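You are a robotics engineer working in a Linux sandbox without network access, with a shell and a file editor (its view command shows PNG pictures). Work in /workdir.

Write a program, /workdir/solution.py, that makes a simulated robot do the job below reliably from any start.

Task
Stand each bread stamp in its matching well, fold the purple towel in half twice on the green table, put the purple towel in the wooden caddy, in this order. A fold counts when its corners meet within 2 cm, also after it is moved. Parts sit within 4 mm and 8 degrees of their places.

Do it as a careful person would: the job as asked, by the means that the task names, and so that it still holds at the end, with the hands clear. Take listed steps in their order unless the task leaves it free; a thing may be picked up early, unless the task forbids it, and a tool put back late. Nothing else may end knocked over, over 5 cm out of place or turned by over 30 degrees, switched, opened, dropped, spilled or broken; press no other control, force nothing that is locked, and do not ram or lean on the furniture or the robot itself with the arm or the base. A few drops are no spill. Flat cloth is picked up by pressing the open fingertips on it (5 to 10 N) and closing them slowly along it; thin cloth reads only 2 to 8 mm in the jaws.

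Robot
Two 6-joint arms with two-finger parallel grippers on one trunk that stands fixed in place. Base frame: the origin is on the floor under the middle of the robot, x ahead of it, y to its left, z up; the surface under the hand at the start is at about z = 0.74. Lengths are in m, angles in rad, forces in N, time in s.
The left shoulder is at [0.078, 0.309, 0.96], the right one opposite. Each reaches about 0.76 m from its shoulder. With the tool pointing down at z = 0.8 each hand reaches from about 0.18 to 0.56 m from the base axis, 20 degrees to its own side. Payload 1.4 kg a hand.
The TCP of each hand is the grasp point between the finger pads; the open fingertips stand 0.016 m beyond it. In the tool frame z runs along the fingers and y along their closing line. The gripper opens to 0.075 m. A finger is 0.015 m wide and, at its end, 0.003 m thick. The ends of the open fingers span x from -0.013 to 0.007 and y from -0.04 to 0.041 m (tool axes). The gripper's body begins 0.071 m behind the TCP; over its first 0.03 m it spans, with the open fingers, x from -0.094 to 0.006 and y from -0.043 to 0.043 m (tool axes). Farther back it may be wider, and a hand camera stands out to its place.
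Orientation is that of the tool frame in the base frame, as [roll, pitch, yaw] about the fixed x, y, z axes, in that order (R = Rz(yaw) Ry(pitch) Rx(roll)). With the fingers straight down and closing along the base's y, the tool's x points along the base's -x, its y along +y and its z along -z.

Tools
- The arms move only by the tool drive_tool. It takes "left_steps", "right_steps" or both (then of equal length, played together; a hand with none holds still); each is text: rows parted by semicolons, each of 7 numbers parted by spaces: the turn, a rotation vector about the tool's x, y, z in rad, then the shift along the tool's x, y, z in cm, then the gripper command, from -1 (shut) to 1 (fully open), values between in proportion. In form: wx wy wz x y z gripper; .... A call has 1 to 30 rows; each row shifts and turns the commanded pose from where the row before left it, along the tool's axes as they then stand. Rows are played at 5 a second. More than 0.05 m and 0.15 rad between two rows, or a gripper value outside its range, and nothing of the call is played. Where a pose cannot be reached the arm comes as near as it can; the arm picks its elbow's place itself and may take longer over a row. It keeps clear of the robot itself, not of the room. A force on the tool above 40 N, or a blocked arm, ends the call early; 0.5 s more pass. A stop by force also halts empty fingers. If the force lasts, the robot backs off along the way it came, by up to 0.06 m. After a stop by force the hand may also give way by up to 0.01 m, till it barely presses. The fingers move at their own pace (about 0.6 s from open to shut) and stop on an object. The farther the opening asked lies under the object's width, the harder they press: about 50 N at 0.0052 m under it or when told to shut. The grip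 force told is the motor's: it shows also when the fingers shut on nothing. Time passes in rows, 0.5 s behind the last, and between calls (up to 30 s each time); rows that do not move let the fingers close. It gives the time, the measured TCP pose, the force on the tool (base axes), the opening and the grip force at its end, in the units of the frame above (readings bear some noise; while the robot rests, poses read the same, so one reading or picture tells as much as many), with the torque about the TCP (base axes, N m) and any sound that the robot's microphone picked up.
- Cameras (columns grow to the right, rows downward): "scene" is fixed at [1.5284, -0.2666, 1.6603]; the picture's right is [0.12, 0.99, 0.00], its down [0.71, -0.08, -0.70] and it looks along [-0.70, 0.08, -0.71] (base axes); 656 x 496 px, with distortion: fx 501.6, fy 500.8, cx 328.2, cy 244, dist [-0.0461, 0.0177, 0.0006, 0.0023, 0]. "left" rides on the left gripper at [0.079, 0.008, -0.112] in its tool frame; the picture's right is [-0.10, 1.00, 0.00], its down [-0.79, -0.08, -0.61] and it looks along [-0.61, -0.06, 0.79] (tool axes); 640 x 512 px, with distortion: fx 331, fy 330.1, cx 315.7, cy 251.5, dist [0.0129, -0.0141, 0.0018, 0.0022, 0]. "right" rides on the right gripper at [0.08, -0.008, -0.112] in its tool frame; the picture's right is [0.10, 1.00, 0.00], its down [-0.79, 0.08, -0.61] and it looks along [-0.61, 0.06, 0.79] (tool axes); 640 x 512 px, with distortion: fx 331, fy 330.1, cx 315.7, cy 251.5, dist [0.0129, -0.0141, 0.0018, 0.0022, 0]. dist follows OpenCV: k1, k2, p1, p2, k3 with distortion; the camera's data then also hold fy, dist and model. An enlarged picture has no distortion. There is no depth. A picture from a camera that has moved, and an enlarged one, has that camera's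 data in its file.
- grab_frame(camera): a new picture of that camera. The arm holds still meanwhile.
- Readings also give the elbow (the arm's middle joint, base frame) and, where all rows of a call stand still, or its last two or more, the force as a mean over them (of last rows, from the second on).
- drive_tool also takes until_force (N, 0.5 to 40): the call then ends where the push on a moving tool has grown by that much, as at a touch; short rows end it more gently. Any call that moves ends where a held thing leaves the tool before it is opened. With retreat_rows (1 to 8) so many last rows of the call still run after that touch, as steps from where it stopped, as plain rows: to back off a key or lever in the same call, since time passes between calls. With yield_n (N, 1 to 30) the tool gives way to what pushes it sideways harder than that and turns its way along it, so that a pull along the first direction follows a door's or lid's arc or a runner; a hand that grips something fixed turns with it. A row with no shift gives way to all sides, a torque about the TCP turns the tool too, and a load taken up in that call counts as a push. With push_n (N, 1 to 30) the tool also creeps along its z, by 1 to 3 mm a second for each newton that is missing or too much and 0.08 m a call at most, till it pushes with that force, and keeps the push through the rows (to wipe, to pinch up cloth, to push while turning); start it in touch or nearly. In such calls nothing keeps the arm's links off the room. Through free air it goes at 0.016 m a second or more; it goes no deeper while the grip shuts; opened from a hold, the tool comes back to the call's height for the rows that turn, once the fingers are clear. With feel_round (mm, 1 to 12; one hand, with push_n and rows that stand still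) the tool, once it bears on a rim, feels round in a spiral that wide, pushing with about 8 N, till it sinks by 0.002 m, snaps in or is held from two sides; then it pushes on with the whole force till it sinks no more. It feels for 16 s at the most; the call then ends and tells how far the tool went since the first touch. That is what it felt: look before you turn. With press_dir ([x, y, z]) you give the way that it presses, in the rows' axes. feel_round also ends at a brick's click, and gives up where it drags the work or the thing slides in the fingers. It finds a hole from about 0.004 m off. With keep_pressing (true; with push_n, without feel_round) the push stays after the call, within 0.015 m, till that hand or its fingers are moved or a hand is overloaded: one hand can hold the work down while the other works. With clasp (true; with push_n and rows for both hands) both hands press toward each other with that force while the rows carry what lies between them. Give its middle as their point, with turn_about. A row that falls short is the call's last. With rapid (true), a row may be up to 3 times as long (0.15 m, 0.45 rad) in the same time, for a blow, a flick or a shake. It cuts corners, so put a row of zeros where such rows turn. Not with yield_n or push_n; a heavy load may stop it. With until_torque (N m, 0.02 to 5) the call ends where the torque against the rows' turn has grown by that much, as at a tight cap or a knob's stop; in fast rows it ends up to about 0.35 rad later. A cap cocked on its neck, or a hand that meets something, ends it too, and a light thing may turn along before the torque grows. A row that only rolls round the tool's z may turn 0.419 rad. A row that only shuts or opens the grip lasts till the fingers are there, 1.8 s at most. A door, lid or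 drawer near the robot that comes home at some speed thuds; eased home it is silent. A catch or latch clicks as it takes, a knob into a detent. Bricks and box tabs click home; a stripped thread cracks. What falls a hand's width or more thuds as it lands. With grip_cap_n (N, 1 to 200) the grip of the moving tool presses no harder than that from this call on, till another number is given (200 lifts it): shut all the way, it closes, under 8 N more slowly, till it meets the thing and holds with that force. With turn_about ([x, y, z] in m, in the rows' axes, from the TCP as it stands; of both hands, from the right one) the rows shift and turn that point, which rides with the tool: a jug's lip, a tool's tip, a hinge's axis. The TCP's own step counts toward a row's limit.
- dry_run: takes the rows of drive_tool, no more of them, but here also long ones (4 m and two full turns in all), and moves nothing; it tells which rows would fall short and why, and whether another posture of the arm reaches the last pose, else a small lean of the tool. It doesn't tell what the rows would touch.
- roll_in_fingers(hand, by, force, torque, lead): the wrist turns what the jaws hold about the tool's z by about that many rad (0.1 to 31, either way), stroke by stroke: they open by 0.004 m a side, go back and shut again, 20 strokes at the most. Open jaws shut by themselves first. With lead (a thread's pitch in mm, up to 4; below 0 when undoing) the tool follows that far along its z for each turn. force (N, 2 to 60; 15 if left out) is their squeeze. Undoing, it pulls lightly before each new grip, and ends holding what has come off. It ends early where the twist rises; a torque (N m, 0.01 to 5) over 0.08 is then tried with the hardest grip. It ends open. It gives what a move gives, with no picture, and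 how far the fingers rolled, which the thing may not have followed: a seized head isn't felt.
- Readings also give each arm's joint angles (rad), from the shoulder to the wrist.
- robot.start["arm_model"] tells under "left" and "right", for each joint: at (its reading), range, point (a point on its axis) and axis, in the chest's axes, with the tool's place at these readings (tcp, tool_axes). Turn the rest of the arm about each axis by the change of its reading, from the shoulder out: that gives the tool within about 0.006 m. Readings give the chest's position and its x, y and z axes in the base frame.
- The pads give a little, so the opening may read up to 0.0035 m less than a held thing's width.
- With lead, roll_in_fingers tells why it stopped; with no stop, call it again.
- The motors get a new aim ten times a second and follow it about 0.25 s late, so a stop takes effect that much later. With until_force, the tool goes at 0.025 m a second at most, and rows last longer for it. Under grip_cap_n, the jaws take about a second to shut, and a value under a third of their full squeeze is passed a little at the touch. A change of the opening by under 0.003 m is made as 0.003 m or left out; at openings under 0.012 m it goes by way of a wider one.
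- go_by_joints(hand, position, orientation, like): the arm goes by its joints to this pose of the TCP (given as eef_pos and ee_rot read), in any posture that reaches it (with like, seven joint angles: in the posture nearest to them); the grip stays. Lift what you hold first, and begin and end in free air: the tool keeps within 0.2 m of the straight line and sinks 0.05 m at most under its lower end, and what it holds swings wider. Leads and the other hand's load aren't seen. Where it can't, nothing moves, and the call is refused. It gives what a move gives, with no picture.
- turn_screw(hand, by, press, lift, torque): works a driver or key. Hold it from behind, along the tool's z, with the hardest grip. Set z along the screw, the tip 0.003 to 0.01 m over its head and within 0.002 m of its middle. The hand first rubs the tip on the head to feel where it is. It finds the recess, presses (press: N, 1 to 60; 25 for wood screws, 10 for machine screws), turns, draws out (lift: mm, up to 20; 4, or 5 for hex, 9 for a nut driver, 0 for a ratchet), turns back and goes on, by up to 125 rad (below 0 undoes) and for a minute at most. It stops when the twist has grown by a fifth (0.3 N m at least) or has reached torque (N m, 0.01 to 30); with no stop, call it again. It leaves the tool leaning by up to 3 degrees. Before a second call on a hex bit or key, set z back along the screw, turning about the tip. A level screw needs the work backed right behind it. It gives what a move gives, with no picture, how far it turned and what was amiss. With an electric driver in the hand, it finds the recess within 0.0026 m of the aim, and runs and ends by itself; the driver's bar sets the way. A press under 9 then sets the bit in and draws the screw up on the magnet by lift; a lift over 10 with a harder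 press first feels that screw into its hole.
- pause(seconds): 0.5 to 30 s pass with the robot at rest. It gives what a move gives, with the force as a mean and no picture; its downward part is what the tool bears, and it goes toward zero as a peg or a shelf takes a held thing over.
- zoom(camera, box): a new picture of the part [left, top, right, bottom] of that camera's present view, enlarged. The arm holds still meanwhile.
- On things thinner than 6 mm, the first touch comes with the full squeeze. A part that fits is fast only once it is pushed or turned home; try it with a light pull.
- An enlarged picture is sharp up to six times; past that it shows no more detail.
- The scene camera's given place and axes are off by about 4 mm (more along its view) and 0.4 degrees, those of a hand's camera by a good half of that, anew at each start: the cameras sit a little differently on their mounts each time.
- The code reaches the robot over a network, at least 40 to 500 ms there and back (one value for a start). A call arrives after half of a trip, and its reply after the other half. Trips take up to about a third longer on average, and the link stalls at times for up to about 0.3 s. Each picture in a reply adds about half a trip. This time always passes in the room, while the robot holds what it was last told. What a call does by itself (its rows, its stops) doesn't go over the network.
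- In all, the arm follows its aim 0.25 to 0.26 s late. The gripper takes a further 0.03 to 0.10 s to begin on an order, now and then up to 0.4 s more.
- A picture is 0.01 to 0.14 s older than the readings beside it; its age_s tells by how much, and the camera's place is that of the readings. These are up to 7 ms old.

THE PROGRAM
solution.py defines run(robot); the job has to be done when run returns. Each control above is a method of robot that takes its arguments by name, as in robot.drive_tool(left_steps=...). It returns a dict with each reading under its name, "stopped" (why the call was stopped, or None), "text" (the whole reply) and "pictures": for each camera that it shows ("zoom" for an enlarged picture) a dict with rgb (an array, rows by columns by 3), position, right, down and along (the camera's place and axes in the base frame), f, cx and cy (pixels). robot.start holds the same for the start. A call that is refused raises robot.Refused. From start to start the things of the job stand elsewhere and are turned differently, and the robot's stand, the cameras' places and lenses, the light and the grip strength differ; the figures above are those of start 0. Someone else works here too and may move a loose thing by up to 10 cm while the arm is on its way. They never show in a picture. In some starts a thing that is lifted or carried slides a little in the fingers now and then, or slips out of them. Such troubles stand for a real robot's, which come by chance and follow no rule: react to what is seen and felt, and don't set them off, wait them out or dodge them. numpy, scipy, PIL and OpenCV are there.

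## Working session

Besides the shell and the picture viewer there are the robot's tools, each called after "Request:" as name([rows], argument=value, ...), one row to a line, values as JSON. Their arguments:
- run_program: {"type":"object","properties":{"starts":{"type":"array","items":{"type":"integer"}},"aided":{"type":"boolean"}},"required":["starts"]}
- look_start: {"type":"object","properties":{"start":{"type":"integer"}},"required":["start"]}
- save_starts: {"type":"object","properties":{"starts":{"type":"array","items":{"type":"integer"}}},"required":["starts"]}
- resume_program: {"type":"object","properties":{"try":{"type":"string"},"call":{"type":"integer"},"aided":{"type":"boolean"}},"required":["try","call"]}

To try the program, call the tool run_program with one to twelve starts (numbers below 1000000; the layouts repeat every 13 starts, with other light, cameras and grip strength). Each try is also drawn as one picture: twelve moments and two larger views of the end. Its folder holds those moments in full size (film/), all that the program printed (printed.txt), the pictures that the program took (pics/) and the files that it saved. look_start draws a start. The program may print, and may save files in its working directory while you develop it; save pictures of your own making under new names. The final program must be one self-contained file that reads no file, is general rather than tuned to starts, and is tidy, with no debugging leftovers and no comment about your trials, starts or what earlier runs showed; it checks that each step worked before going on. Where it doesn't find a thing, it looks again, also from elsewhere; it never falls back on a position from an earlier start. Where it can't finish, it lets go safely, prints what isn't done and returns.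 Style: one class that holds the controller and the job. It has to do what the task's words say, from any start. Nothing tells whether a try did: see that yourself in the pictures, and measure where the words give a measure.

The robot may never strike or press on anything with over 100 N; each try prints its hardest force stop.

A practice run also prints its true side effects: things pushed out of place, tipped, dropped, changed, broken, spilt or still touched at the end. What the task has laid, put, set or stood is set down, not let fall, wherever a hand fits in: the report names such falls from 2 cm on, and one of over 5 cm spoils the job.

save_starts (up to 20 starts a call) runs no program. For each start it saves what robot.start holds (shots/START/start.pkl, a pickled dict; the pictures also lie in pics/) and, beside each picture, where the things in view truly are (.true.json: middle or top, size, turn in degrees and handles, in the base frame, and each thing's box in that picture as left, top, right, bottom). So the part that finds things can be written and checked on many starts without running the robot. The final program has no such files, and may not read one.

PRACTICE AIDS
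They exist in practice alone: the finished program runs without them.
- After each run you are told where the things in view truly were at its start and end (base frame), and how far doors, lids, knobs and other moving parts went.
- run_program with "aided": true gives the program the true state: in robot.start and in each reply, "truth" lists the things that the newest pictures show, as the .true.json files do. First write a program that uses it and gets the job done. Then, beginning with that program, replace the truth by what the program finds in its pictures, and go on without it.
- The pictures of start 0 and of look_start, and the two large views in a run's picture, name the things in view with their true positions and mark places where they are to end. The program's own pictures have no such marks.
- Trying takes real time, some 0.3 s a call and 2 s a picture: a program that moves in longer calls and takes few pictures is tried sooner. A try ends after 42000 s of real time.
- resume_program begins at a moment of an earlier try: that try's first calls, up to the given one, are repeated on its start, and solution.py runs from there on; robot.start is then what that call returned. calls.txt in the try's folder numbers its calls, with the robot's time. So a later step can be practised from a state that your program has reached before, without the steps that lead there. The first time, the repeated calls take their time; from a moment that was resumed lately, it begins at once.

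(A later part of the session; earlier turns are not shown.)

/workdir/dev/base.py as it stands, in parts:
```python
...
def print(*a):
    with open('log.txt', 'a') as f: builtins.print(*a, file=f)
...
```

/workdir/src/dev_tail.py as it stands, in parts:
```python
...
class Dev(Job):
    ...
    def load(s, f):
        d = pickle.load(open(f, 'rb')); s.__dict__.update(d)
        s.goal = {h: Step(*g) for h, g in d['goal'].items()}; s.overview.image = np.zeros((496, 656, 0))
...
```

```bash
cd /workdir; cat src/c_towel.py; cat src/dev_tail.py; cat src/e48.py
```

```text
    # ---- handling cloth

    def tip(self, hand):
        return fingertips(*self.pose(hand))

    def cloth_axes(self, hand, points, across, least=0.0):
        """The most upright tool whose jaws close level along a direction and that reaches all the points."""
        choices = []
        for sign, tilt in product((1, -1), np.arange(-0.6, 0.61, 0.05)):
            axes = tool_axes(heading(sign * across) - np.pi / 2, tilt)
            room = min(self.room(hand, *tips_at(point, axes)[:2]) for point in points)
            choices.append((abs(tilt - least) + 20 * max(0, 0.08 - room) + 0.05 * abs(joints_of(hand, points[0], axes)[0][5]), room, axes))
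        _, room, axes = min(choices, key=lambda choice: choice[0])
        return axes if room > 0.02 else None

    def leaning(self, hand, point, axes, way, *rest, **named):
        """The step to a point with the fingers leaned toward a way as little as the arm's reach allows."""
        for lean in np.arange(0, 1.2, 0.02):
            step = tips_at(point, turn(lean * np.cross(way, Z)) @ axes, *rest, **named)
            if self.room(hand, *step[:2]) > 0.06:
                return step
        raise Trouble(f"the {hand} hand can't reach {point.round(2)}")

    def reaching(self, hand, point, axes, *rest, **named):
        return self.leaning(hand, point, axes, unit(flat(point) - flat(shoulder(hand))), *rest, **named)

    def pinch(self, spots, axes, gap, inward=np.zeros(3), rise=0.0):
        """Presses the open fingertips on the cloth and closes them along it; returns where they hold it.

        At an edge, the outer finger slides on the table to catch every layer, while the one that lies
        inward, higher by rise, stays still so that the layers don't slide on each other.
        """
        ways = {hand: level(heading(axes[hand][:, 1])) * np.sign(axes[hand][:, 1] @ inward) for hand in spots}
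        aims, misses, push = dict(spots), dict.fromkeys(spots, 0), 4 if rise else 7

        def at(hand, height, opening, *rest):
            lean = turn(min(0.2, rise / max(opening, 0.02)) * np.cross(ways[hand], Z))
            return tips_at(aims[hand] + height * Z + ways[hand] * (gap - opening) / 2, lean @ axes[hand], opening, *rest)

        for _ in range(3):
            aims = {hand: aims[hand] - misses[hand] for hand in spots}
            self.drive({hand: [at(hand, 0.015, gap, 0), at(hand, 0.006, gap), at(hand, -0.001, gap, 4, 2)] for hand in spots})
            misses = {hand: flat(self.tip(hand)) - spots[hand] for hand in spots}
            self.note(misses=list(misses.values()))
            if max(abs(misses[hand] @ axes[hand][:, 1]) for hand in spots) < (0.004 if rise else 0.0025):
                break
        aims = {hand: aims[hand] + 0.008 * ways[hand] for hand in spots}
        for opening in np.linspace(gap, 0.017, 4 if rise else 2)[1:]:
            if self.drive({hand: [Step(push=push), at(hand, -0.001, opening, push, 3 if rise else 6)] for hand in spots}):
                continue
            for hand in spots:
                lag = (gap - self.width(hand)) / 2 - (self.tip(hand) - spots[hand] - misses[hand]) @ ways[hand]
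                aims[hand] = aims[hand] + np.clip(lag, -0.01, 0.01) * ways[hand]
                self.note(lag=lag, z=self.tip(hand)[2])
        self.drive({hand: [at(hand, -0.001, 0.0, push, 2), Step(rows=2)] for hand in spots})
        for _ in range(3):
            weak = [hand for hand in spots if self.reading[hand + "_grip_force"] < 20]
            if weak:
                self.drive({hand: [Step(opening=self.width(hand) + 0.004), Step(opening=0.0), Step(rows=2)] for hand in weak})
        self.note(planned=[spots[hand] + misses[hand] + ways[hand] * gap / 2 for hand in spots], got=[self.tip(hand) for hand in spots], w=[self.width(hand) for hand in spots])
        return {hand: flat(self.tip(hand)) for hand in spots}

    def edge_grip(self, hand, edge, gap):
        """Spot, axes and azimuth for a pinch on a far edge: as square to it and as upright as the arm allows."""
        choices = []
        for azimuth, tilt in product(np.radians(np.arange(50, 91, 2.5)), np.arange(-0.6, 0.7, 0.05)):
            way, axes = level(azimuth + np.pi / 2), tool_axes(azimuth, tilt)
            spot = edge + 0.008 * X + gap / 2 * way
            room = min(self.room(hand, *tips_at(spot + along * way + 0.012 * Z, turn(lean * np.cross(way, Z)) @ axes)[:2])
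                       for along, lean in ((0, 0), (0, 0.09), (gap / 2 - 0.012, 0.2), (gap / 2, 0.2)))
            choices.append((0.4 * abs(tilt - 0.45 * (hand == RIGHT)) - azimuth + 20 * max(0, 0.1 - room), spot, axes, azimuth))
        return min(choices, key=lambda choice: choice[0])[1:]

    def find_towel(self):
        """The flat towel's middle and the direction of its short sides, from its far edge."""
        middle = self.table_corner + [0.2, 0.28, 0]
        view = self.scene_view(middle, 0.75)
        points = towel_points(view, middle)
        if len(points) < 0.5 * TOWEL_WIDTH * TOWEL_LENGTH * 1e6:
            raise Trouble("the towel is not seen lying open")
        far_left, far_right = corner_of(points, X + Y), corner_of(points, X - Y)
        along = unit(far_left - far_right)
        across = np.cross(along, Z)
        whole = np.linalg.norm(far_left - far_right) > TOWEL_LENGTH - 0.015
        far = (far_left + far_right) / 2 if whole else far_left - TOWEL_LENGTH / 2 * along
        return Record(view=view, middle=far - TOWEL_WIDTH / 2 * across, across=across, along=along, whole=whole, points=points)

    def folded_points(self, middle, width):
        points = towel_points(self.scene_view(middle, width), middle, 0.003)
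        if len(points) < 0.12 * TOWEL_WIDTH * TOWEL_LENGTH * 1e6:
            raise Trouble("the towel is not seen where it was laid")
        return points

    def drag_towel(self, towel, shift):
        """Slides the towel, with the right hand's open fingers pressed on the side that leads."""
        spots = [towel.middle + (TOWEL_LENGTH / 2 - 0.05) * np.sign(shift @ towel.along) * towel.along + part * towel.across
                 for part in np.arange(-0.11, 0.111, 0.01)]
        for spot in sorted(spots, key=lambda spot: -unit(spot - towel.middle) @ shift):
            axes = self.cloth_axes(RIGHT, [spot + 0.03 * Z, spot + shift + 0.03 * Z], towel.along)
            if min(spot[0], spot[0] + shift[0]) > self.table_corner[0] + 0.035 and axes is not None:
                break
        else:
            raise Trouble("the towel can't be slid within reach")
        self.drive(self.swing({RIGHT: tips_at(spot + 0.04 * Z, axes, 0.05)}))
        self.drive({RIGHT: [tips_at(spot + 0.005 * Z, axes), tips_at(spot - 0.002 * Z, axes, push=5, rows=2),
                            tips_at(spot + shift - 0.002 * Z, axes), Step(rows=1), Step(push=0), tips_at(spot + shift + 0.04 * Z, axes)]}, pace=0.03)
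        self.park(RIGHT)

    def towel_within_reach(self):
        """Slides the towel till both hands reach its long middle line; returns it with their spots and axes."""
        for _ in range(4):
            towel = self.find_towel()
            spots = {hand: towel.middle + SIDE[hand] * HALF_SPAN * towel.along for hand in SIDE}
            axes = {hand: self.cloth_axes(hand, [spots[hand] + 0.03 * Z], towel.across) for hand in SIDE}
            if towel.whole and all(one is not None and one[2, 2] < -0.86 for one in axes.values()):
                return towel, spots, axes
            goal = flat([self.table_corner[0] + 0.075 + HALF_SPAN * abs(towel.along[0]),
                         self.caddy.t[1] - 0.165 - TOWEL_LENGTH / 2 * towel.along[1] - TOWEL_WIDTH / 2 * abs(towel.across[1])])
            self.drag_towel(towel, np.maximum(goal - towel.middle, [-0.07, -1, 0]))
        raise Trouble("the towel does not come within reach")

    def fold_lengthwise(self):
        """Lifts the towel by its long middle line, so that the halves hang together, and draws it back onto the table."""
        towel, spots, axes = self.towel_within_reach()
        self.drive(self.swing({hand: tips_at(spots[hand] + 0.03 * Z, axes[hand], 0.04) for hand in SIDE}))
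        spots = {hand: spots[hand] + cloth_shift(self.hand_view(hand), towel.view, spots[hand])[0] for hand in SIDE}
        self.pinch(spots, axes, 0.04)
        edge = flat([self.table_corner[0], self.caddy.t[1] - 0.41])

        def held(hand, ahead, height, *rest, **named):
            straight = turn(-heading(towel.across) * Z) @ axes[hand]
            return tips_at(edge + [ahead, SIDE[hand] * HALF_SPAN, height], straight, *rest, **named)

        self.drive({hand: [tips_at(spots[hand] + 0.02 * Z, axes[hand], push=0, rows=2), held(hand, towel.middle[0] - edge[0] - 0.06, 0.13),
                           held(hand, -0.03, 0.17), held(hand, -0.03, 0.05)] for hand in SIDE}, pace=0.03)
        self.drive({hand: [held(hand, 0.09, 0.035), held(hand, 0.16, 0.015), held(hand, 0.172, 0.012, 0.024, rows=2),
                           held(hand, 0.19, 0.012, rows=2), held(hand, 0.18, 0.065)] for hand in SIDE}, pace=0.02)
        self.park(*SIDE)

    def fold_across(self):
        """Takes the strip by its left end, draws it up toward the caddy and lays that end on the other one."""
        middle = flat([self.table_corner[0] + 0.1, self.caddy.t[1] - 0.41])
        points = self.folded_points(middle, 0.6)
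        seen_corner = corner_of(points, Y - X)
        spot = seen_corner + [0.072, -0.014, 0]
        axes = self.cloth_axes(RIGHT, [spot, spot + 0.08 * Z], Y)
        self.drive(self.swing({RIGHT: tips_at(spot + [-0.04, 0, 0.08], axes, 0.048)}))
        points = towel_points(self.hand_view(RIGHT), spot, 0.003)
        corner = corner_of(points, Y - X)
        bite = self.pinch({RIGHT: border_of(points, corner + 0.072 * X, Y) - 0.014 * Y}, {RIGHT: axes}, 0.048, -Y, 0.004)[RIGHT]
        top = np.array([bite[0], self.caddy.t[1] - 0.065, TABLE_Z + 0.185])
        self.drive({RIGHT: [tips_at(bite + 0.02 * Z, axes, push=0, rows=2), self.leaning(RIGHT, top, axes, Y)]}, pace=0.025)
        tail = corner_of(self.folded_points(flat(top) - 0.2 * Y, 0.45), -X - Y) + corner - seen_corner
        end = tail + (corner - bite) * [-1, 1, 0] - [0.008, 0.009, 0]
        self.note(seen_corner=seen_corner, corner=corner, bite=bite, tail=tail, end=end)

        def laid(back, height, lean, *rest, **named):
            return self.leaning(RIGHT, end + [0, back, height], turn(lean * X) @ tool_axes(0, 0.1), X, *rest, **named)

        self.drive({RIGHT: [laid(0.13, 0.125, 0.4), laid(0.05, 0.055, 0.7), laid(0, 0.012, 0.95), Step(rows=1)]}, pace=0.022)
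        self.drive({RIGHT: [laid(0.005, 0.02, 0.95, 0.025, rows=2), Step(rows=1), laid(-0.05, 0.03, 0.95, rows=3), laid(-0.09, 0.1, 0.6)]})
        self.park(RIGHT)

    def stow_towel(self):
        """Hangs the folded towel from both hands by its closed long edge, turns it and drapes it into the caddy."""
        points = self.folded_points(flat([self.table_corner[0] + 0.1, self.caddy.t[1] - 0.3]), 0.45)
        middle, gap = flat(points.mean(0)), 0.068
        ends = {hand: border_of(points, middle + 0.04 * X, SIDE[hand] * Y) for hand in SIDE}
        edges = {hand: border_of(points, ends[hand] - inset * Y, X) for hand, inset in ((LEFT, 0.043), (RIGHT, -0.035))}
        breadth = edges[RIGHT][0] - border_of(points, edges[RIGHT], -X)[0]
        self.drive(self.swing({hand: tips_at(*self.edge_grip(hand, edges[hand] + [0, -0.02 * (hand == LEFT), 0.06], gap)[:2], FULL_OPENING) for hand in SIDE}))
        spots, axes, azimuths = {}, {}, {}
        for hand in SIDE:
            self.note(scene=edges[hand], end=ends[hand])
            points = towel_points(self.hand_view(hand), edges[hand], 0.005)
            edges[hand] = border_of(points, edges[hand], X)
            spots[hand], axes[hand], azimuths[hand] = self.edge_grip(hand, edges[hand], gap)
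            self.note(hand=edges[hand], end=border_of(points, edges[hand] - 0.04 * X, SIDE[hand] * Y), axes=axes[hand][:, 2], az=azimuths[hand])
        grips = self.pinch(spots, axes, gap, -X, 0.0035)
        here = flat([np.mean([grips[hand][0] for hand in SIDE]), np.mean([ends[hand][1] for hand in SIDE])])
        hang = breadth - (edges[RIGHT][0] - here[0])
        self.note(grips=list(grips.values()), here=here, hang=hang)
        quarter = heading(self.caddy.R[:, 0]) - np.pi / 2

        def held(hand, place, height, part, *rest, **named):
            spin = turn(part * quarter * Z)
            lean = turn(0.75 * (hand == RIGHT) * min(1, 1.5 * part) * Y)
            upright = spin @ lean @ tool_axes(azimuths[hand], 0.45 * (hand == RIGHT))
            return self.reaching(hand, place + spin @ (grips[hand] - here + 0.004 * SIDE[hand] * Y) + height * Z, upright, *rest, **named)

        def inside(x, y):
            return placed(self.caddy, np.array([x, y, 0]))

        self.drive({hand: [self.reaching(hand, grips[hand] + 0.02 * Z, axes[hand], push=0, rows=2), held(hand, here + [-0.02, 0.01, 0], 0.08, 0.04),
                           held(hand, here + [-0.04, 0.02, 0], hang + 0.06, 0.15)] for hand in SIDE}, pace=0.03)
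        self.peek(here + [-0.04, 0, 0.07], "up")
        self.drive({hand: [held(hand, inside(-0.09, -0.16), hang + 0.08, 0.5), held(hand, inside(-0.04, -0.04), hang + 0.07, 0.85),
                           held(hand, inside(-0.012, 0.032), hang + 0.05, 1)] for hand in SIDE}, pace=0.03)
        self.peek(inside(0, 0.04) + 0.07 * Z, "over")
        last = 0.026 - 0.95 * hang
        drape = (0.03, hang + 0.024), (0.0, hang + 0.002), (last + 0.027, 0.066), (last, 0.032)
        self.drive({hand: [held(hand, inside(-0.012, y), height, 1) for y, height in drape] for hand in SIDE}, pace=0.018)
        self.peek(inside(0, -0.03), "laid")
        self.drive({hand: [held(hand, inside(-0.012, last - 0.015), 0.045, 1, 0.04, rows=2), held(hand, inside(-0.012, last - 0.05), 0.06, 1),
                           held(hand, inside(-0.04, last - 0.05) + 0.04 * SIDE[hand] * Y, 0.15, 0.8)] for hand in SIDE}, pace=0.03)
        self.park(RIGHT)
        self.park(LEFT)

import builtins, os, pickle, time
np.set_printoptions(precision=4, suppress=True, linewidth=170)
def log(*a):
    with open('log.txt', 'a') as f: builtins.print(*a, file=f)
def things(r): return {t['name'] + ('_top' if 'top' in t else ''): t for t in r.get('truth', [])}
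def start_no(): return int(os.getcwd().split('start')[-1].split('_')[0])
class Spy:
    def __init__(s, robot): s.r = robot; s.start = robot.start; s.Refused = robot.Refused; s.truth = things(robot.start); s.n = 0; s.pics = []
    def __getattr__(s, name):
        def call(**kw):
            r = getattr(s.r, name)(**kw); s.n += 1; s.truth.update(things(r)); s.last = r
            x = [l for l in r['text'].split('\n') if not l.startswith(('left_', 'right_', 'chest', 'clock', 'left joints', 'right joints'))]
            if x and name == 'drive_tool': log('  TEXT', s.n, ' '.join(x)[:300])
            return r
        return call
class Dev(Job):
    def __init__(s, robot):
        super().__init__(Spy(robot))
    def drive(s, *a, **k):
        r = super().drive(*a, **k)
        if s.overview is not None: s.save()
        return r
    def show(s, *hands, tag=''):
        for h in hands:
            p, R = s.pose(h); g, G = s.goal[h][:2]
            dq = joints_of(h, *s.read_pose(h))[0] - joints_of(h, *s.aim[h])[0]
            log(tag, '#%d' % s.robot.n, h[0], 't', s.reading['clock'], p, 'err', ((p - g) * 1000).round(1), np.degrees(G @ turn_between(G, R)).round(1), 'dq', (dq * 1000).round(), 'F', s.reading[h + '_force'], 'w', s.width(h), s.reading[h + '_grip_force'])
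    def towel(s, tag=''):
        t = s.robot.truth['purple towel']
        C = np.array(t['own_corners']); D = np.linalg.norm(C[:, None] - C[None], axis=2)
        log('TOWEL', tag, '#%d' % s.robot.n, C.round(3).tolist(), 'd01,02,03,12,13,23', (D[np.triu_indices(4, 1)] * 1000).round(), 'top', t['top_z'], 'open', t['lies_open'])
        return C
    def save(s, name='state.pkl'):
        pickle.dump({k: v for k, v in s.__dict__.items() if k not in ('robot', 'reading', 'fit_log') and not k.startswith('overview')} | dict(goal={h: tuple(g) for h, g in s.goal.items()}, overview=Record(K=s.overview.K, R=s.overview.R, t=s.overview.t, image=np.zeros((*s.overview.image.shape[:2], 0)))), open('%03d_' % s.robot.n + name, 'wb'))
    def load(s, f):
        d = pickle.load(open(f, 'rb')); s.__dict__.update(d)
        s.goal = {h: Step(*g) for h, g in d['goal'].items()}; s.overview.image = np.zeros((496, 656, 0))
    def z(s, p, w=0.6, tag=''):
        s.scene_view(np.array(p, float), w); return s.towel(tag)

def dry(j, plans):
    aim, goal = dict(j.aim), dict(j.goal)
    k = {h + '_steps': ';'.join(j.row_to(h, s._replace(opening=0.0)) for s in plans[h]) for h in plans}
    j.aim, j.goal = aim, goal
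    return j.robot.dry_run(**k)
Dev.note = lambda s, **k: log('  note', '#%d' % s.robot.n, ' '.join(f'{a} {np.round(b, 4)}' for a, b in k.items()))
def _peek(s, p, tag, w=0.4):
    s.z(p, w, tag); log('    widths', s.width(LEFT), s.width(RIGHT))
Dev.peek = _peek
def _folded_points(s, middle, width):
    P = Job.folded_points(s, middle, width); s.towel('seen'); s.save(); return P
Dev.folded_points = _folded_points
def _find_towel(s):
    T = Job.find_towel(s); C = s.towel('flat'); log('   found', T.middle, C.mean(0), heading(T.across), T.whole); return T
Dev.find_towel = _find_towel
def _calibrate(s):
    Job.calibrate(s); s.off = s.caddy.t - s.robot.truth['wooden caddy']['centre']; s.off[2] = 0; s.save()
    log('CAL off', s.off, 'yaw', heading(s.caddy.R[:, 0]), 'corner', s.table_corner, 'chi', (s.fit_log.fun[39:] ** 2).mean().round(2), len(s.fit_log.fun), *[(s.error[h] * 1000).round().astype(int) for h in SIDE])
Dev.calibrate = _calibrate
def run(robot):
    j = Dev(robot); t0 = time.time(); j.calibrate()
    j.fold_lengthwise(); log('real', time.time() - t0)
    j.fold_across(); log('real', time.time() - t0)
    j.stow_towel(); j.peek(j.caddy.t, 'in'); log('real', time.time() - t0)
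```

View /workdir/start0/pics/000_scene.png

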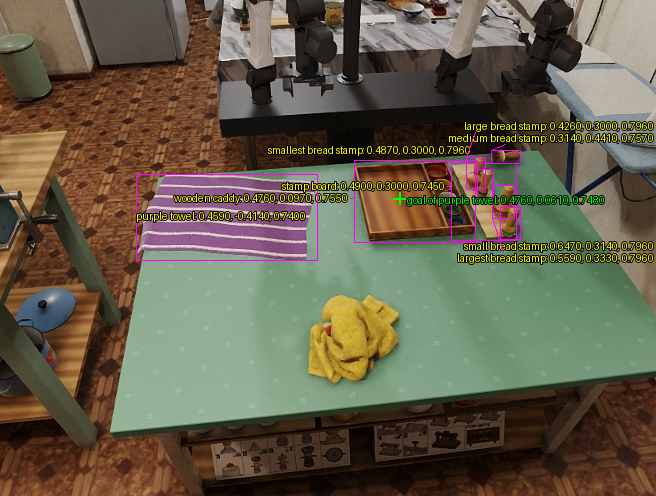

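```bash
cd /workdir; cat dev/n1.py dev/draw.py dev/util.py dev/mont.py dev/mock.py; ls runs | tail -70 | tr '\n' ' '; ls runs/007*/ | head -30; ls shots shots/0 shots/0/pics
```

```text
import sys;sys.path.insert(0,'../src')
from a_head import *
import pickle,glob,time
from mont import mont
np.set_printoptions(precision=4, suppress=True, linewidth=170)
def sets(pat='007'):
    for f in sorted(glob.glob(f'../runs/{pat}_start*/log.pkl')):
        log,truth=pickle.load(open(f,'rb'))
        yield f.split('/')[2],[p for p in log if 'rgb' in p],truth
def find(pics):
    v=make_view(pics[0]);R,t=find_rectangle(v,(WOOD,WHITE),(.145,.14),.755)
    z=make_view(pics[3]);c=[]
    for k in range(4):
        b=caddy_body(R@turn(k*np.pi/2*Z),t);s,sc=best_shift(z,b,24)
        b.t=on_level(z,project(z,t)+s,TABLE_Z);f=align_flat([z],b);c.append((f.count,k,b,f))
    _,k,b,f=max(c,key=lambda x:x[:2]);return z,b,f,c,t
if __name__=='__main__':
  for name,pics,truth in sets():
    t0=time.time();z,b,f,c,t=find(pics)
    T=[x for x in truth if x['name']=='wooden caddy' and 'centre' in x][0]
    t1=z.t;g=align_camera(z,b,4,(.007,.006))
    print(name,((t-T['centre'])[:2]*1000).round(),((b.t-T['centre'])[:2]*1000).round(1),'yaw %.1f'%(np.degrees(heading(b.R[:,0]))),T['yaw']-90,[int(x[0]) for x in c],'%.2f %.2f'%(f.share,g.share),(g.values*1000).round(1),'%.1fs'%(time.time()-t0))
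import sys;sys.path.insert(0,'/workdir/src')
from a_head import *
def overlay(view,bodies,others=(),scale=1.5,box=None):
    im=cv2.resize(np.uint8(view.image.clip(0,255)),None,fx=scale,fy=scale,interpolation=cv2.INTER_CUBIC)
    for i,b in enumerate(bodies):
        e=expected_edges(view,b,[o for o in list(bodies)+list(others) if o is not b],True)
        if len(e.points)<2: continue
        e=match_edges(e,3); miss=abs(((e.pixels-e.found)*e.normals).sum(1))
        for p,w,m in zip(e.pixels,e.weight,miss):
            cv2.circle(im,tuple(np.int32(((p+0.5)*scale-0.5)*8)),8,(0,255,0) if w>0.5 and m<1.2 else (255,0,255) if w>0.5 else (255,0,0),-1,cv2.LINE_AA,3)
    if box is not None: im=im[int(box[1]*scale):int(box[3]*scale),int(box[0]*scale):int(box[2]*scale)]
    return im
def sheet(name,ims,cols):
    h=max(i.shape[0] for i in ims); w=max(i.shape[1] for i in ims); rows=-(-len(ims)//cols); out=np.zeros((rows*h,cols*w,3),np.uint8)
    for k,i in enumerate(ims): out[k//cols*h:k//cols*h+i.shape[0],k%cols*w:k%cols*w+i.shape[1]]=i
    cv2.imwrite(f'/workdir/v/{name}.png',out[:,:,::-1])
import numpy as np, cv2, json, pickle, glob, os
from scipy.spatial.transform import Rotation as Rot
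from scipy.optimize import least_squares
np.set_printoptions(precision=4, suppress=True, linewidth=170)
def loadpic(f):
    f=f[:-4] if f.endswith('.png') else f
    d=json.load(open(f+'.json'))
    for k in ('position','right','down','along','dist'):
        if k in d: d[k]=np.array(d[k],float)
    d['rgb']=cv2.imread(f+'.png')[:,:,::-1].copy()
    return d
def camR(p): return np.stack([p['right'],p['down'],p['along']],1)
def K(p): return np.array([[p['f'],0,p['cx']],[0,p.get('fy',p['f']),p['cy']],[0,0,1.]])
def proj(p,P):
    Q=(np.atleast_2d(P)-p['position'])@camR(p)
    return cv2.projectPoints(Q.reshape(-1,1,3),np.zeros(3),np.zeros(3),K(p),p.get('dist',np.zeros(5)))[0].reshape(-1,2)
def ray(p,uv):
    n=cv2.undistortPoints(np.array(uv,float).reshape(-1,1,2),K(p),p.get('dist',np.zeros(5))).reshape(-1,2)
    return np.c_[n,np.ones(len(n))]@camR(p).T
def onz(p,uv,z):
    d=ray(p,uv); return p['position']+d*((z-p['position'][2])/d[:,2])[:,None]
def ortho(p,z,x0,x1,y0,y1,res=0.0005):
    xs=np.arange(x0,x1,res);ys=np.arange(y0,y1,res)
    X,Y=np.meshgrid(xs,ys,indexing='ij')
    uv=proj(p,np.c_[X.ravel(),Y.ravel(),np.full(X.size,z)]).astype(np.float32).reshape(*X.shape,2)
    return cv2.remap(p['rgb'],uv[...,0],uv[...,1],cv2.INTER_CUBIC)
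def save(n,rgb): cv2.imwrite(f'/workdir/v/{n}.png',np.ascontiguousarray(rgb[:,:,::-1]))
import sys,cv2,numpy as np,os
def mont(files,out,cols=2,scale=1.0,label=True):
    ims=[]
    for f in files:
        im=cv2.imread(f) if isinstance(f,str) else f.copy()
        if scale!=1: im=cv2.resize(im,None,fx=scale,fy=scale,interpolation=cv2.INTER_AREA if scale<1 else cv2.INTER_CUBIC)
        if label and isinstance(f,str): cv2.putText(im,os.path.basename(f)[:-4],(4,14),0,0.45,(0,255,255),1)
        ims.append(im)
    H=max(i.shape[0] for i in ims);W=max(i.shape[1] for i in ims)
    rows=(len(ims)+cols-1)//cols
    M=np.zeros((rows*H,cols*W,3),np.uint8)
    for k,im in enumerate(ims):
        M[k//cols*H:k//cols*H+im.shape[0],k%cols*W:k%cols*W+im.shape[1]]=im
    cv2.imwrite(out,M)
if __name__=='__main__':
    mont(sys.argv[4:],'/workdir/v/'+sys.argv[1]+'.png',int(sys.argv[2]),float(sys.argv[3]))
"""mock.py state.pkl zoom_picture_stem [left_stem right_stem]: runs solution.py on an ideal arm with fixed pictures."""
import sys, os, pickle, json, importlib.util, numpy as np, cv2
from scipy.spatial.transform import Rotation
sys.path.insert(0, '/workdir'); sys.path.insert(0, '/workdir/dev')
import solution as S
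from util import loadpic
class Mock:
    class Refused(Exception): pass
    def __init__(s, state, pics):
        d = pickle.load(open(state, 'rb')); s.pose = {h: (np.array(p), np.array(R)) for h, (p, R) in d['aim'].items()}; s.pics = pics; s.w = {h: 0.075 for h in S.SIDE}; s.t = 0
        s.start = s.reply()
    def reply(s, **more):
        r = dict(clock=s.t, stopped=None, text='', truth=[dict(name='purple towel', own_corners=[eval(os.environ.get("C", "[0.33, -0.31, 0.745]"))] * 4, top_z=0, lies_open=0)], **more)
        for h, (p, R) in s.pose.items():
            r.update({h + '_eef_pos': list(p), h + '_ee_rot': list(Rotation.from_matrix(R).as_euler('xyz')), h + '_width': max(s.w[h], 0.004), h + '_grip_force': 50, h + '_force': [0, 0, 0]})
        return r
    def drive_tool(s, **k):
        for h in S.SIDE:
            if h + '_steps' not in k: continue
            rows = [np.array(r.split(), float) for r in k[h + '_steps'].split(';')]; p, R = s.pose[h]
            for r in rows:
                assert np.linalg.norm(r[:3]) <= 0.15 and np.linalg.norm(r[3:6]) <= 5 and abs(r[6]) <= 1.0001, (h, r)
                p, R = p + R @ r[3:6] / 100, R @ S.turn(r[:3]); s.w[h] = (r[6] + 1) / 2 * 0.075
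            s.pose[h] = p, R
        s.t += 0.2 * len(rows) + 0.5
        return s.reply()
    def zoom(s, **k): return s.reply(pictures=dict(zoom=s.pics[0]))
    def grab_frame(s, camera): return s.reply(pictures={camera: s.pics[dict(scene=0, left=1, right=2)[camera] % len(s.pics)]})
    def pause(s, seconds): return s.reply()
m = Mock(os.path.abspath(sys.argv[1]), [loadpic(os.path.abspath(f)) for f in sys.argv[2:]])
os.makedirs('/tmp/mock_start4', exist_ok=True); os.chdir('/tmp/mock_start4'); os.system('rm -f *')
S.JOINT_STIFFNESS = S.JOINT_STIFFNESS * 1e6; S.log = print; S.Dev.hand_view_real = S.Dev.hand_view; S.Dev.show = lambda *a, **k: None
_t = S.Dev.towel
def quiet(s, tag=''): return np.array(s.robot.truth['purple towel']['own_corners'])
S.Dev.towel = quiet
S.run(m); print('mock time', m.t)
007_start2 007_start3 007_start4 007_start5 007_start6 007_start7 007_start8 008_start4 009_start4 010_start4 011_start4 012_start4 013_start4 014_start4 015_start4 016_start4 017_start4 018_start4 019_start4 020_start4 021_start4 022_start4 023_start4 024_start4 025_start4 026_start4 027_start4 028_start4 029_start4 030_start4 031_start4 032_start4 033_start4 034_start4 035_start4 036_start4 037_start4 038_start4 039_start4 040_start4 041_start4 042_start4 043_start4 044_start4 045_start4 046_start4 047_start4 048_start4 049_start4 050_start4 051_start4 052_start4 053_start0 053_start9 054_start9 055_start9 056_start9 057_start9 058_start9 059_start9 060_start0 061_start9 062_start0 063_start0 064_start0 065_start0 066_start0 067_start0 068_start0 069_start0 runs/007_start0/:
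calls.txt
film
film.png
log.pkl
log.txt
pics
printed.txt
solution.py

runs/007_start10/:
calls.txt
film
film.png
log.pkl
log.txt
pics
printed.txt
solution.py

runs/007_start11/:
calls.txt
film
film.png
log.pkl
log.txt
pics
printed.txt
solution.py

shots:
0
1
10
11
12
13
14
15
16
17
18
19
2
3
4
5
6
7
8
9

shots/0:
pics
start.pkl

shots/0/pics:
000_left.json
000_left.png
000_left.true.json
000_right.json
000_right.png
000_right.true.json
000_scene.json
000_scene.png
000_scene.true.json
```

```bash
cd /workdir; python - <<'E'
import json
for s in range(20):
    T=json.load(open(f'shots/{s}/pics/000_scene.true.json'))
    if s==0: print(json.dumps(T)[:3500])
    T=T if isinstance(T,list) else T.get('things',T)
    print('== start',s)
    for t in T:
        if 'stamp' in t['name'] or 'caddy' in t['name']:
            if 'centre' in t: print('  %-22s'%t['name'],t['centre'],'yaw',t.get('yaw'),'tilt',t.get('tilt'),t.get('size'), {k:v for k,v in t.items() if k not in('name','centre','yaw','tilt','size','box','foot_top_z')})
E
```

```text
{"time_s": 0.0, "things": [{"name": "wooden caddy", "centre": [0.476, 0.097, 0.755], "size": [0.28, 0.29, 0.03], "yaw": 89.0, "tilt": 0, "foot_top_z": [0.74, 0.77], "box": [354, 160, 475, 242]}, {"name": "smallest bread stamp", "centre": [0.487, 0.3, 0.796], "size": [0.028, 0.028, 0.092], "yaw": 90.0, "tilt": 0, "foot_top_z": [0.75, 0.842], "box": [477, 169, 493, 199]}, {"name": "small bread stamp", "centre": [0.647, 0.314, 0.796], "size": [0.034, 0.034, 0.092], "yaw": 8.0, "tilt": 0, "foot_top_z": [0.75, 0.842], "box": [500, 207, 520, 239]}, {"name": "medium bread stamp", "centre": [0.314, 0.441, 0.757], "size": [0.04, 0.04, 0.092], "yaw": -160.0, "tilt": 97, "foot_top_z": [0.724, 0.79], "box": [491, 150, 520, 163]}, {"name": "large bread stamp",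 "centre": [0.426, 0.3, 0.796], "size": [0.047, 0.047, 0.092], "yaw": 90.0, "tilt": 0, "foot_top_z": [0.75, 0.842], "box": [466, 157, 485, 188]}, {"name": "largest bread stamp", "centre": [0.559, 0.333, 0.796], "size": [0.054, 0.054, 0.092], "yaw": -11.0, "tilt": 0, "foot_top_z": [0.75, 0.842], "box": [492, 185, 514, 218]}, {"name": "purple towel", "centre": [0.459, -0.414, 0.74], "corners": [[0.262, -0.606, 0.741], [0.573, -0.655, 0.715], [0.664, -0.215, 0.741], [0.353, -0.155, 0.742]], "top_z": 0.744, "own_corners": [[0.664, -0.215, 0.741], [0.353, -0.155, 0.742], [0.262, -0.606, 0.741], [0.573, -0.655, 0.715]], "lies_open": 1.0, "box": [136, 174, 317, 260]}, {"name": "green table", "top": [0.67, -0.03, 0.74], "size": [1.18, 0.78], "yaw": 90.0}, {"name": "wooden caddy", "top": [0.476, 0.061, 0.748], "size": [0.192, 0.276], "yaw": 89.0}, {"name": "stamp board", "centre": [0.49, 0.3, 0.745], "size": [0.08, 0.32, 0.01], "yaw": 90.0, "tilt": 0, "foot_top_z": [0.74, 0.75], "box": [451, 163, 516, 240]}]}
== start 0
  wooden caddy           [0.476, 0.097, 0.755] yaw 89.0 tilt 0 [0.28, 0.29, 0.03] {}
  smallest bread stamp   [0.487, 0.3, 0.796] yaw 90.0 tilt 0 [0.028, 0.028, 0.092] {}
  small bread stamp      [0.647, 0.314, 0.796] yaw 8.0 tilt 0 [0.034, 0.034, 0.092] {}
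  medium bread stamp     [0.314, 0.441, 0.757] yaw -160.0 tilt 97 [0.04, 0.04, 0.092] {}
  large bread stamp      [0.426, 0.3, 0.796] yaw 90.0 tilt 0 [0.047, 0.047, 0.092] {}
  largest bread stamp    [0.559, 0.333, 0.796] yaw -11.0 tilt 0 [0.054, 0.054, 0.092] {}
  stamp board            [0.49, 0.3, 0.745] yaw 90.0 tilt 0 [0.08, 0.32, 0.01] {}
== start 1
  wooden caddy           [0.47, 0.19, 0.755] yaw 90.0 tilt 0 [0.28, 0.29, 0.03] {}
  smallest bread stamp   [0.485, 0.365, 0.796] yaw 10.0 tilt 0 [0.028, 0.028, 0.092] {}
  small bread stamp      [0.645, 0.518, 0.755] yaw 162.0 tilt 94 [0.034, 0.034, 0.092] {}
  medium bread stamp     [0.356, 0.4, 0.796] yaw 90.0 tilt 0 [0.04, 0.04, 0.092] {}
  large bread stamp      [0.46, 0.422, 0.796] yaw 12.0 tilt 0 [0.047, 0.047, 0.092] {}
  largest bread stamp    [0.56, 0.421, 0.796] yaw -45.0 tilt 0 [0.054, 0.054, 0.092] {}
  stamp board            [0.49, 0.4, 0.745] yaw 90.0 tilt 0 [0.08, 0.32, 0.01] {}
== start 2
  wooden caddy           [0.47, 0.19, 0.755] yaw 90.0 tilt 0 [0.28, 0.29, 0.03] {}
  smallest bread stamp   [0.493, 0.374, 0.796] yaw -91.0 tilt 0 [0.028, 0.028, 0.092] {}
  small bread stamp      [0.628, 0.4, 0.796] yaw 91.0 tilt 0 [0.034, 0.034, 0.092] {}
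  medium bread stamp     [0.335, 0.413, 0.796] yaw -56.0 tilt 0 [0.04, 0.04, 0.092] {}
  large bread stamp      [0.475, 0.545, 0.759] yaw 2.0 tilt 100 [0.047, 0.047, 0.092] {}
  largest bread stamp    [0.557, 0.398, 0.796] yaw 91.0 tilt 0 [0.054, 0.054, 0.092] {}
  stamp board            [0.493, 0.397, 0.745] yaw 91.0 tilt 0 [0.08, 0.32, 0.01] {}
== start 3
  wooden caddy           [0.52, 0.24, 0.755] yaw 90.0 tilt 0 [0.28, 0.29, 0.03] {}
  smallest bread stamp   [0.529, 0.481, 0.796] yaw -83.0 tilt 0 [0.028, 0.028, 0.092] {}
  small bread stamp      [0.684, 0.419, 0.796] yaw -176.0 tilt 0 [0.034, 0.034, 0.092] {}
  medium bread stamp     [0.406, 0.456, 0.796] yaw 90.0 tilt 0 [0.04, 0.04, 0.092] {}
  large bread stamp      [0.476, 0.455, 0.796] yaw 90.0 tilt 0 [0.047, 0.047, 0.092] {}
  largest bread stamp    [0.604, 0.455, 0.796] yaw 90.0 tilt 0 [0.054, 0.054, 0.092] {}
  stamp board            [0.54, 0.455, 0.745] yaw 90.0 tilt 0 [0.08, 0.32, 0.01] {}
== start 4
  wooden caddy           [0.47, 0.19, 0.755] yaw 90.0 tilt 0 [0.28, 0.29, 0.03] {}
  smallest bread stamp   [0.479, 0.393, 0.796] yaw 92.0 tilt 0 [0.028, 0.028, 0.092] {}
  small bread stamp      [0.612, 0.427, 0.796] yaw 101.0 tilt 0 [0.034, 0.034, 0.092] {}
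  medium bread stamp     [0.342, 0.416, 0.796] yaw -164.0 tilt 0 [0.04, 0.04, 0.092] {}
  large bread stamp      [0.418, 0.391, 0.796] yaw 92.0 tilt 0 [0.047, 0.047, 0.092] {}
  largest bread stamp    [0.546, 0.395, 0.796] yaw 92.0 tilt 0 [0.054, 0.054, 0.092] {}
  stamp board            [0.482, 0.393, 0.745] yaw 92.0 tilt 0 [0.08, 0.32, 0.01] {}
== start 5
  wooden caddy           [0.52, 0.24, 0.755] yaw 90.0 tilt 0 [0.28, 0.29, 0.03] {}
  smallest bread stamp   [0.541, 0.426, 0.796] yaw -157.0 tilt 0 [0.028, 0.028, 0.092] {}
  small bread stamp      [0.774, 0.491, 0.755] yaw -108.0 tilt 94 [0.034, 0.034, 0.092] {}
  medium bread stamp     [0.383, 0.438, 0.796] yaw 47.0 tilt 0 [0.04, 0.04, 0.092] {}
  large bread stamp      [0.475, 0.438, 0.796] yaw -77.0 tilt 0 [0.047, 0.047, 0.092] {}
  largest bread stamp    [0.6, 0.453, 0.796] yaw 92.0 tilt 0 [0.054, 0.054, 0.092] {}
  stamp board            [0.536, 0.451, 0.745] yaw 92.0 tilt 0 [0.08, 0.32, 0.01] {}
== start 6
  wooden caddy           [0.47, 0.14, 0.755] yaw 90.0 tilt 0 [0.28, 0.29, 0.03] {}
  smallest bread stamp   [0.487, 0.35, 0.796] yaw 90.0 tilt 0 [0.028, 0.028, 0.092] {}
  small bread stamp      [0.73, 0.277, 0.756] yaw -111.0 tilt 94 [0.034, 0.034, 0.092] {}
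  medium bread stamp     [0.34, 0.487, 0.757] yaw -13.0 tilt 97 [0.04, 0.04, 0.092] {}
  large bread stamp      [0.426, 0.35, 0.796] yaw 90.0 tilt 0 [0.047, 0.047, 0.092] {}
  largest bread stamp    [0.586, 0.412, 0.791] yaw -72.0 tilt 17 [0.054, 0.054, 0.092] {}
  stamp board            [0.49, 0.35, 0.745] yaw 90.0 tilt 0 [0.08, 0.32, 0.01] {}
== start 7
  wooden caddy           [0.471, 0.199, 0.755] yaw 89.0 tilt 0 [0.28, 0.29, 0.03] {}
  smallest bread stamp   [0.487, 0.4, 0.796] yaw 90.0 tilt 0 [0.028, 0.028, 0.092] {}
  small bread stamp      [0.663, 0.519, 0.755] yaw -4.0 tilt 94 [0.034, 0.034, 0.092] {}
  medium bread stamp     [0.356, 0.4, 0.796] yaw 90.0 tilt 0 [0.04, 0.04, 0.092] {}
  large bread stamp      [0.426, 0.4, 0.796] yaw 90.0 tilt 0 [0.047, 0.047, 0.092] {}
  largest bread stamp    [0.554, 0.4, 0.796] yaw 90.0 tilt 0 [0.054, 0.054, 0.092] {}
  stamp board            [0.49, 0.4, 0.745] yaw 90.0 tilt 0 [0.08, 0.32, 0.01] {}
== start 8
  wooden caddy           [0.47, 0.19, 0.755] yaw 90.0 tilt 0 [0.28, 0.29, 0.03] {}
  smallest bread stamp   [0.512, 0.374, 0.796] yaw 83.0 tilt 0 [0.028, 0.028, 0.092] {}
  small bread stamp      [0.646, 0.4, 0.796] yaw 55.0 tilt 0 [0.034, 0.034, 0.092] {}
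  medium bread stamp     [0.35, 0.445, 0.796] yaw -168.0 tilt 0 [0.04, 0.04, 0.092] {}
  large bread stamp      [0.456, 0.434, 0.796] yaw 77.0 tilt 0 [0.047, 0.047, 0.092] {}
  largest bread stamp    [0.564, 0.435, 0.796] yaw 93.0 tilt 0 [0.054, 0.054, 0.092] {}
  stamp board            [0.498, 0.409, 0.745] yaw 88.0 tilt 0 [0.08, 0.32, 0.01] {}
== start 9
  wooden caddy           [0.52, 0.19, 0.755] yaw 90.0 tilt 0 [0.28, 0.29, 0.03] {}
  smallest bread stamp   [0.471, 0.505, 0.754] yaw -179.0 tilt 91 [0.028, 0.028, 0.092] {}
  small bread stamp      [0.665, 0.386, 0.796] yaw -93.0 tilt 0 [0.034, 0.034, 0.092] {}
  medium bread stamp     [0.406, 0.4, 0.796] yaw 90.0 tilt 0 [0.04, 0.04, 0.092] {}
  large bread stamp      [0.482, 0.37, 0.796] yaw 176.0 tilt 0 [0.047, 0.047, 0.092] {}
  largest bread stamp    [0.574, 0.397, 0.796] yaw -87.0 tilt 0 [0.054, 0.054, 0.092] {}
  stamp board            [0.54, 0.4, 0.745] yaw 90.0 tilt 0 [0.08, 0.32, 0.01] {}
== start 10
  wooden caddy           [0.52, 0.19, 0.755] yaw 90.0 tilt 0 [0.28, 0.29, 0.03] {}
  smallest bread stamp   [0.746, 0.449, 0.754] yaw -86.0 tilt 91 [0.028, 0.028, 0.092] {}
  small bread stamp      [0.683, 0.369, 0.796] yaw -169.0 tilt 0 [0.034, 0.034, 0.092] {}
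  medium bread stamp     [0.367, 0.536, 0.757] yaw -117.0 tilt 97 [0.04, 0.04, 0.092] {}
  large bread stamp      [0.476, 0.4, 0.796] yaw 90.0 tilt 0 [0.047, 0.047, 0.092] {}
  largest bread stamp    [0.589, 0.459, 0.792] yaw 58.0 tilt 22 [0.054, 0.054, 0.092] {}
  stamp board            [0.54, 0.4, 0.745] yaw 90.0 tilt 0 [0.08, 0.32, 0.01] {}
== start 11
  wooden caddy           [0.52, 0.19, 0.755] yaw 90.0 tilt 0 [0.28, 0.29, 0.03] {}
  smallest bread stamp   [0.531, 0.396, 0.796] yaw 90.0 tilt 0 [0.028, 0.028, 0.092] {}
  small bread stamp      [0.66, 0.511, 0.756] yaw -175.0 tilt 94 [0.034, 0.034, 0.092] {}
  medium bread stamp     [0.385, 0.414, 0.796] yaw -115.0 tilt 0 [0.04, 0.04, 0.092] {}
  large bread stamp      [0.47, 0.396, 0.796] yaw 90.0 tilt 0 [0.047, 0.047, 0.092] {}
  largest bread stamp    [0.593, 0.375, 0.796] yaw -87.0 tilt 0 [0.054, 0.054, 0.092] {}
  stamp board            [0.534, 0.396, 0.745] yaw 90.0 tilt 0 [0.08, 0.32, 0.01] {}
== start 12
  wooden caddy           [0.47, 0.14, 0.755] yaw 90.0 tilt 0 [0.28, 0.29, 0.03] {}
  smallest bread stamp   [0.495, 0.346, 0.796] yaw 87.0 tilt 0 [0.028, 0.028, 0.092] {}
  small bread stamp      [0.657, 0.445, 0.755] yaw -15.0 tilt 94 [0.034, 0.034, 0.092] {}
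  medium bread stamp     [0.348, 0.49, 0.757] yaw 4.0 tilt 97 [0.04, 0.04, 0.092] {}
  large bread stamp      [0.435, 0.384, 0.796] yaw 110.0 tilt 0 [0.047, 0.047, 0.092] {}
  largest bread stamp    [0.57, 0.37, 0.796] yaw 2.0 tilt 0 [0.054, 0.054, 0.092] {}
  stamp board            [0.498, 0.346, 0.745] yaw 87.0 tilt 0 [0.08, 0.32, 0.01] {}
== start 13
  wooden caddy           [0.476, 0.097, 0.755] yaw 89.0 tilt 0 [0.28, 0.29, 0.03] {}
  smallest bread stamp   [0.487, 0.3, 0.796] yaw 90.0 tilt 0 [0.028, 0.028, 0.092] {}
  small bread stamp      [0.647, 0.314, 0.796] yaw 8.0 tilt 0 [0.034, 0.034, 0.092] {}
  medium bread stamp     [0.314, 0.441, 0.757] yaw -160.0 tilt 97 [0.04, 0.04, 0.092] {}
  large bread stamp      [0.426, 0.3, 0.796] yaw 90.0 tilt 0 [0.047, 0.047, 0.092] {}
  largest bread stamp    [0.559, 0.333, 0.796] yaw -11.0 tilt 0 [0.054, 0.054, 0.092] {}
  stamp board            [0.49, 0.3, 0.745] yaw 90.0 tilt 0 [0.08, 0.32, 0.01] {}
== start 14
  wooden caddy           [0.47, 0.19, 0.755] yaw 90.0 tilt 0 [0.28, 0.29, 0.03] {}
  smallest bread stamp   [0.485, 0.365, 0.796] yaw 10.0 tilt 0 [0.028, 0.028, 0.092] {}
  small bread stamp      [0.645, 0.518, 0.755] yaw 162.0 tilt 94 [0.034, 0.034, 0.092] {}
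  medium bread stamp     [0.356, 0.4, 0.796] yaw 90.0 tilt 0 [0.04, 0.04, 0.092] {}
  large bread stamp      [0.46, 0.422, 0.796] yaw 12.0 tilt 0 [0.047, 0.047, 0.092] {}
  largest bread stamp    [0.56, 0.421, 0.796] yaw -45.0 tilt 0 [0.054, 0.054, 0.092] {}
  stamp board            [0.49, 0.4, 0.745] yaw 90.0 tilt 0 [0.08, 0.32, 0.01] {}
== start 15
  wooden caddy           [0.47, 0.19, 0.755] yaw 90.0 tilt 0 [0.28, 0.29, 0.03] {}
  smallest bread stamp   [0.493, 0.373, 0.796] yaw -91.0 tilt 0 [0.028, 0.028, 0.092] {}
  small bread stamp      [0.628, 0.4, 0.796] yaw 91.0 tilt 0 [0.034, 0.034, 0.092] {}
  medium bread stamp     [0.335, 0.413, 0.796] yaw -56.0 tilt 0 [0.04, 0.04, 0.092] {}
  large bread stamp      [0.475, 0.545, 0.759] yaw 2.0 tilt 100 [0.047, 0.047, 0.092] {}
  largest bread stamp    [0.557, 0.398, 0.796] yaw 91.0 tilt 0 [0.054, 0.054, 0.092] {}
  stamp board            [0.493, 0.396, 0.745] yaw 91.0 tilt 0 [0.08, 0.32, 0.01] {}
== start 16
  wooden caddy           [0.52, 0.24, 0.755] yaw 90.0 tilt 0 [0.28, 0.29, 0.03] {}
  smallest bread stamp   [0.529, 0.481, 0.796] yaw -83.0 tilt 0 [0.028, 0.028, 0.092] {}
  small bread stamp      [0.684, 0.419, 0.796] yaw -176.0 tilt 0 [0.034, 0.034, 0.092] {}
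  medium bread stamp     [0.406, 0.456, 0.796] yaw 90.0 tilt 0 [0.04, 0.04, 0.092] {}
  large bread stamp      [0.476, 0.455, 0.796] yaw 90.0 tilt 0 [0.047, 0.047, 0.092] {}
  largest bread stamp    [0.604, 0.455, 0.796] yaw 90.0 tilt 0 [0.054, 0.054, 0.092] {}
  stamp board            [0.54, 0.455, 0.745] yaw 90.0 tilt 0 [0.08, 0.32, 0.01] {}
== start 17
  wooden caddy           [0.47, 0.19, 0.755] yaw 90.0 tilt 0 [0.28, 0.29, 0.03] {}
  smallest bread stamp   [0.479, 0.393, 0.796] yaw 92.0 tilt 0 [0.028, 0.028, 0.092] {}
  small bread stamp      [0.612, 0.428, 0.796] yaw 101.0 tilt 0 [0.034, 0.034, 0.092] {}
  medium bread stamp     [0.341, 0.416, 0.796] yaw -164.0 tilt 0 [0.04, 0.04, 0.092] {}
  large bread stamp      [0.418, 0.391, 0.796] yaw 92.0 tilt 0 [0.047, 0.047, 0.092] {}
  largest bread stamp    [0.546, 0.395, 0.796] yaw 92.0 tilt 0 [0.054, 0.054, 0.092] {}
  stamp board            [0.482, 0.393, 0.745] yaw 92.0 tilt 0 [0.08, 0.32, 0.01] {}
== start 18
  wooden caddy           [0.52, 0.24, 0.755] yaw 90.0 tilt 0 [0.28, 0.29, 0.03] {}
  smallest bread stamp   [0.541, 0.426, 0.796] yaw -157.0 tilt 0 [0.028, 0.028, 0.092] {}
  small bread stamp      [0.774, 0.491, 0.755] yaw -108.0 tilt 94 [0.034, 0.034, 0.092] {}
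  medium bread stamp     [0.383, 0.438, 0.796] yaw 47.0 tilt 0 [0.04, 0.04, 0.092] {}
  large bread stamp      [0.475, 0.438, 0.796] yaw -77.0 tilt 0 [0.047, 0.047, 0.092] {}
  largest bread stamp    [0.6, 0.453, 0.796] yaw 92.0 tilt 0 [0.054, 0.054, 0.092] {}
  stamp board            [0.536, 0.451, 0.745] yaw 92.0 tilt 0 [0.08, 0.32, 0.01] {}
== start 19
  wooden caddy           [0.47, 0.14, 0.755] yaw 90.0 tilt 0 [0.28, 0.29, 0.03] {}
  smallest bread stamp   [0.487, 0.35, 0.796] yaw 90.0 tilt 0 [0.028, 0.028, 0.092] {}
  small bread stamp      [0.73, 0.277, 0.756] yaw -111.0 tilt 94 [0.034, 0.034, 0.092] {}
  medium bread stamp     [0.34, 0.487, 0.757] yaw -13.0 tilt 97 [0.04, 0.04, 0.092] {}
  large bread stamp      [0.426, 0.35, 0.796] yaw 90.0 tilt 0 [0.047, 0.047, 0.092] {}
  largest bread stamp    [0.586, 0.412, 0.791] yaw -72.0 tilt 17 [0.054, 0.054, 0.092] {}
  stamp board            [0.49, 0.35, 0.745] yaw 90.0 tilt 0 [0.08, 0.32, 0.01] {}
```

```bash
cd /workdir; ls runs/007_start6/pics; cat runs/007_start6/calls.txt | head -30; cat dev/n2.py | head -80; cat dev/n3.py | head -60
```

```text
000_left.json
000_left.png
000_right.json
000_right.png
000_scene.json
000_scene.png
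002_zoom.json
002_zoom.png
003_zoom.json
003_zoom.png
004_zoom.json
004_zoom.png
006_left.json
006_left.png
009_left.json
009_left.png
011_left.json
011_left.png
1 1.9 s drive_tool
2 2.2 s zoom
3 2.4 s zoom
4 2.7 s zoom
5 4.5 s drive_tool
6 4.7 s grab_frame
7 6.2 s drive_tool
8 6.4 s grab_frame
9 8.2 s drive_tool
10 8.4 s grab_frame
from n1 import *
PAL=np.array([(0,0,255),(0,255,255),(255,255,255),(0,255,0),(255,80,0),(0,110,200),(150,190,100),(180,220,255),(90,90,90),(200,0,200)],np.float32)
def cmap(v): return np.einsum('khw,kc->hwc',v.chance,PAL).astype(np.uint8)
def bgr(v): return v.image[:,:,::-1].clip(0,255).astype(np.uint8).copy()
if __name__=='__main__':
  ims=[]
  for name,pics,truth in sets():
    out=[]
    for i in (3,6):
        v=make_view(pics[i]);l=np.log(v.image+6);m=v.chance[TABLE]>.5
        out.append(np.median(np.c_[l[m][:,0]-l[m][:,1],l[m][:,2]-l[m][:,1],l[m][:,1]],0).round(2))
    print(name,*out)
    if name.split('start')[1] in ('5','19'):
        for i in (3,6):
            v=make_view(pics[i]);ims+=[cv2.resize(x,(640,500)) for x in(bgr(v),cmap(v))]
  mont(ims,'../v/a.png',4,0.7)
from n1 import *
import json
for s in range(20):
    st=pickle.load(open(f'../shots/{s}/start.pkl','rb'));v=make_view(st['pictures']['scene']);R,t=find_rectangle(v,(WOOD,WHITE),(.145,.14),.755)
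    T=[x for x in json.load(open(f'../shots/{s}/pics/000_scene.true.json'))['things'] if x['name']=='wooden caddy' and 'centre' in x][0]
    print(s,((t-T['centre'])[:2]*1000).round(),round(np.degrees(heading(R[:,0]))),end=' | ')
```

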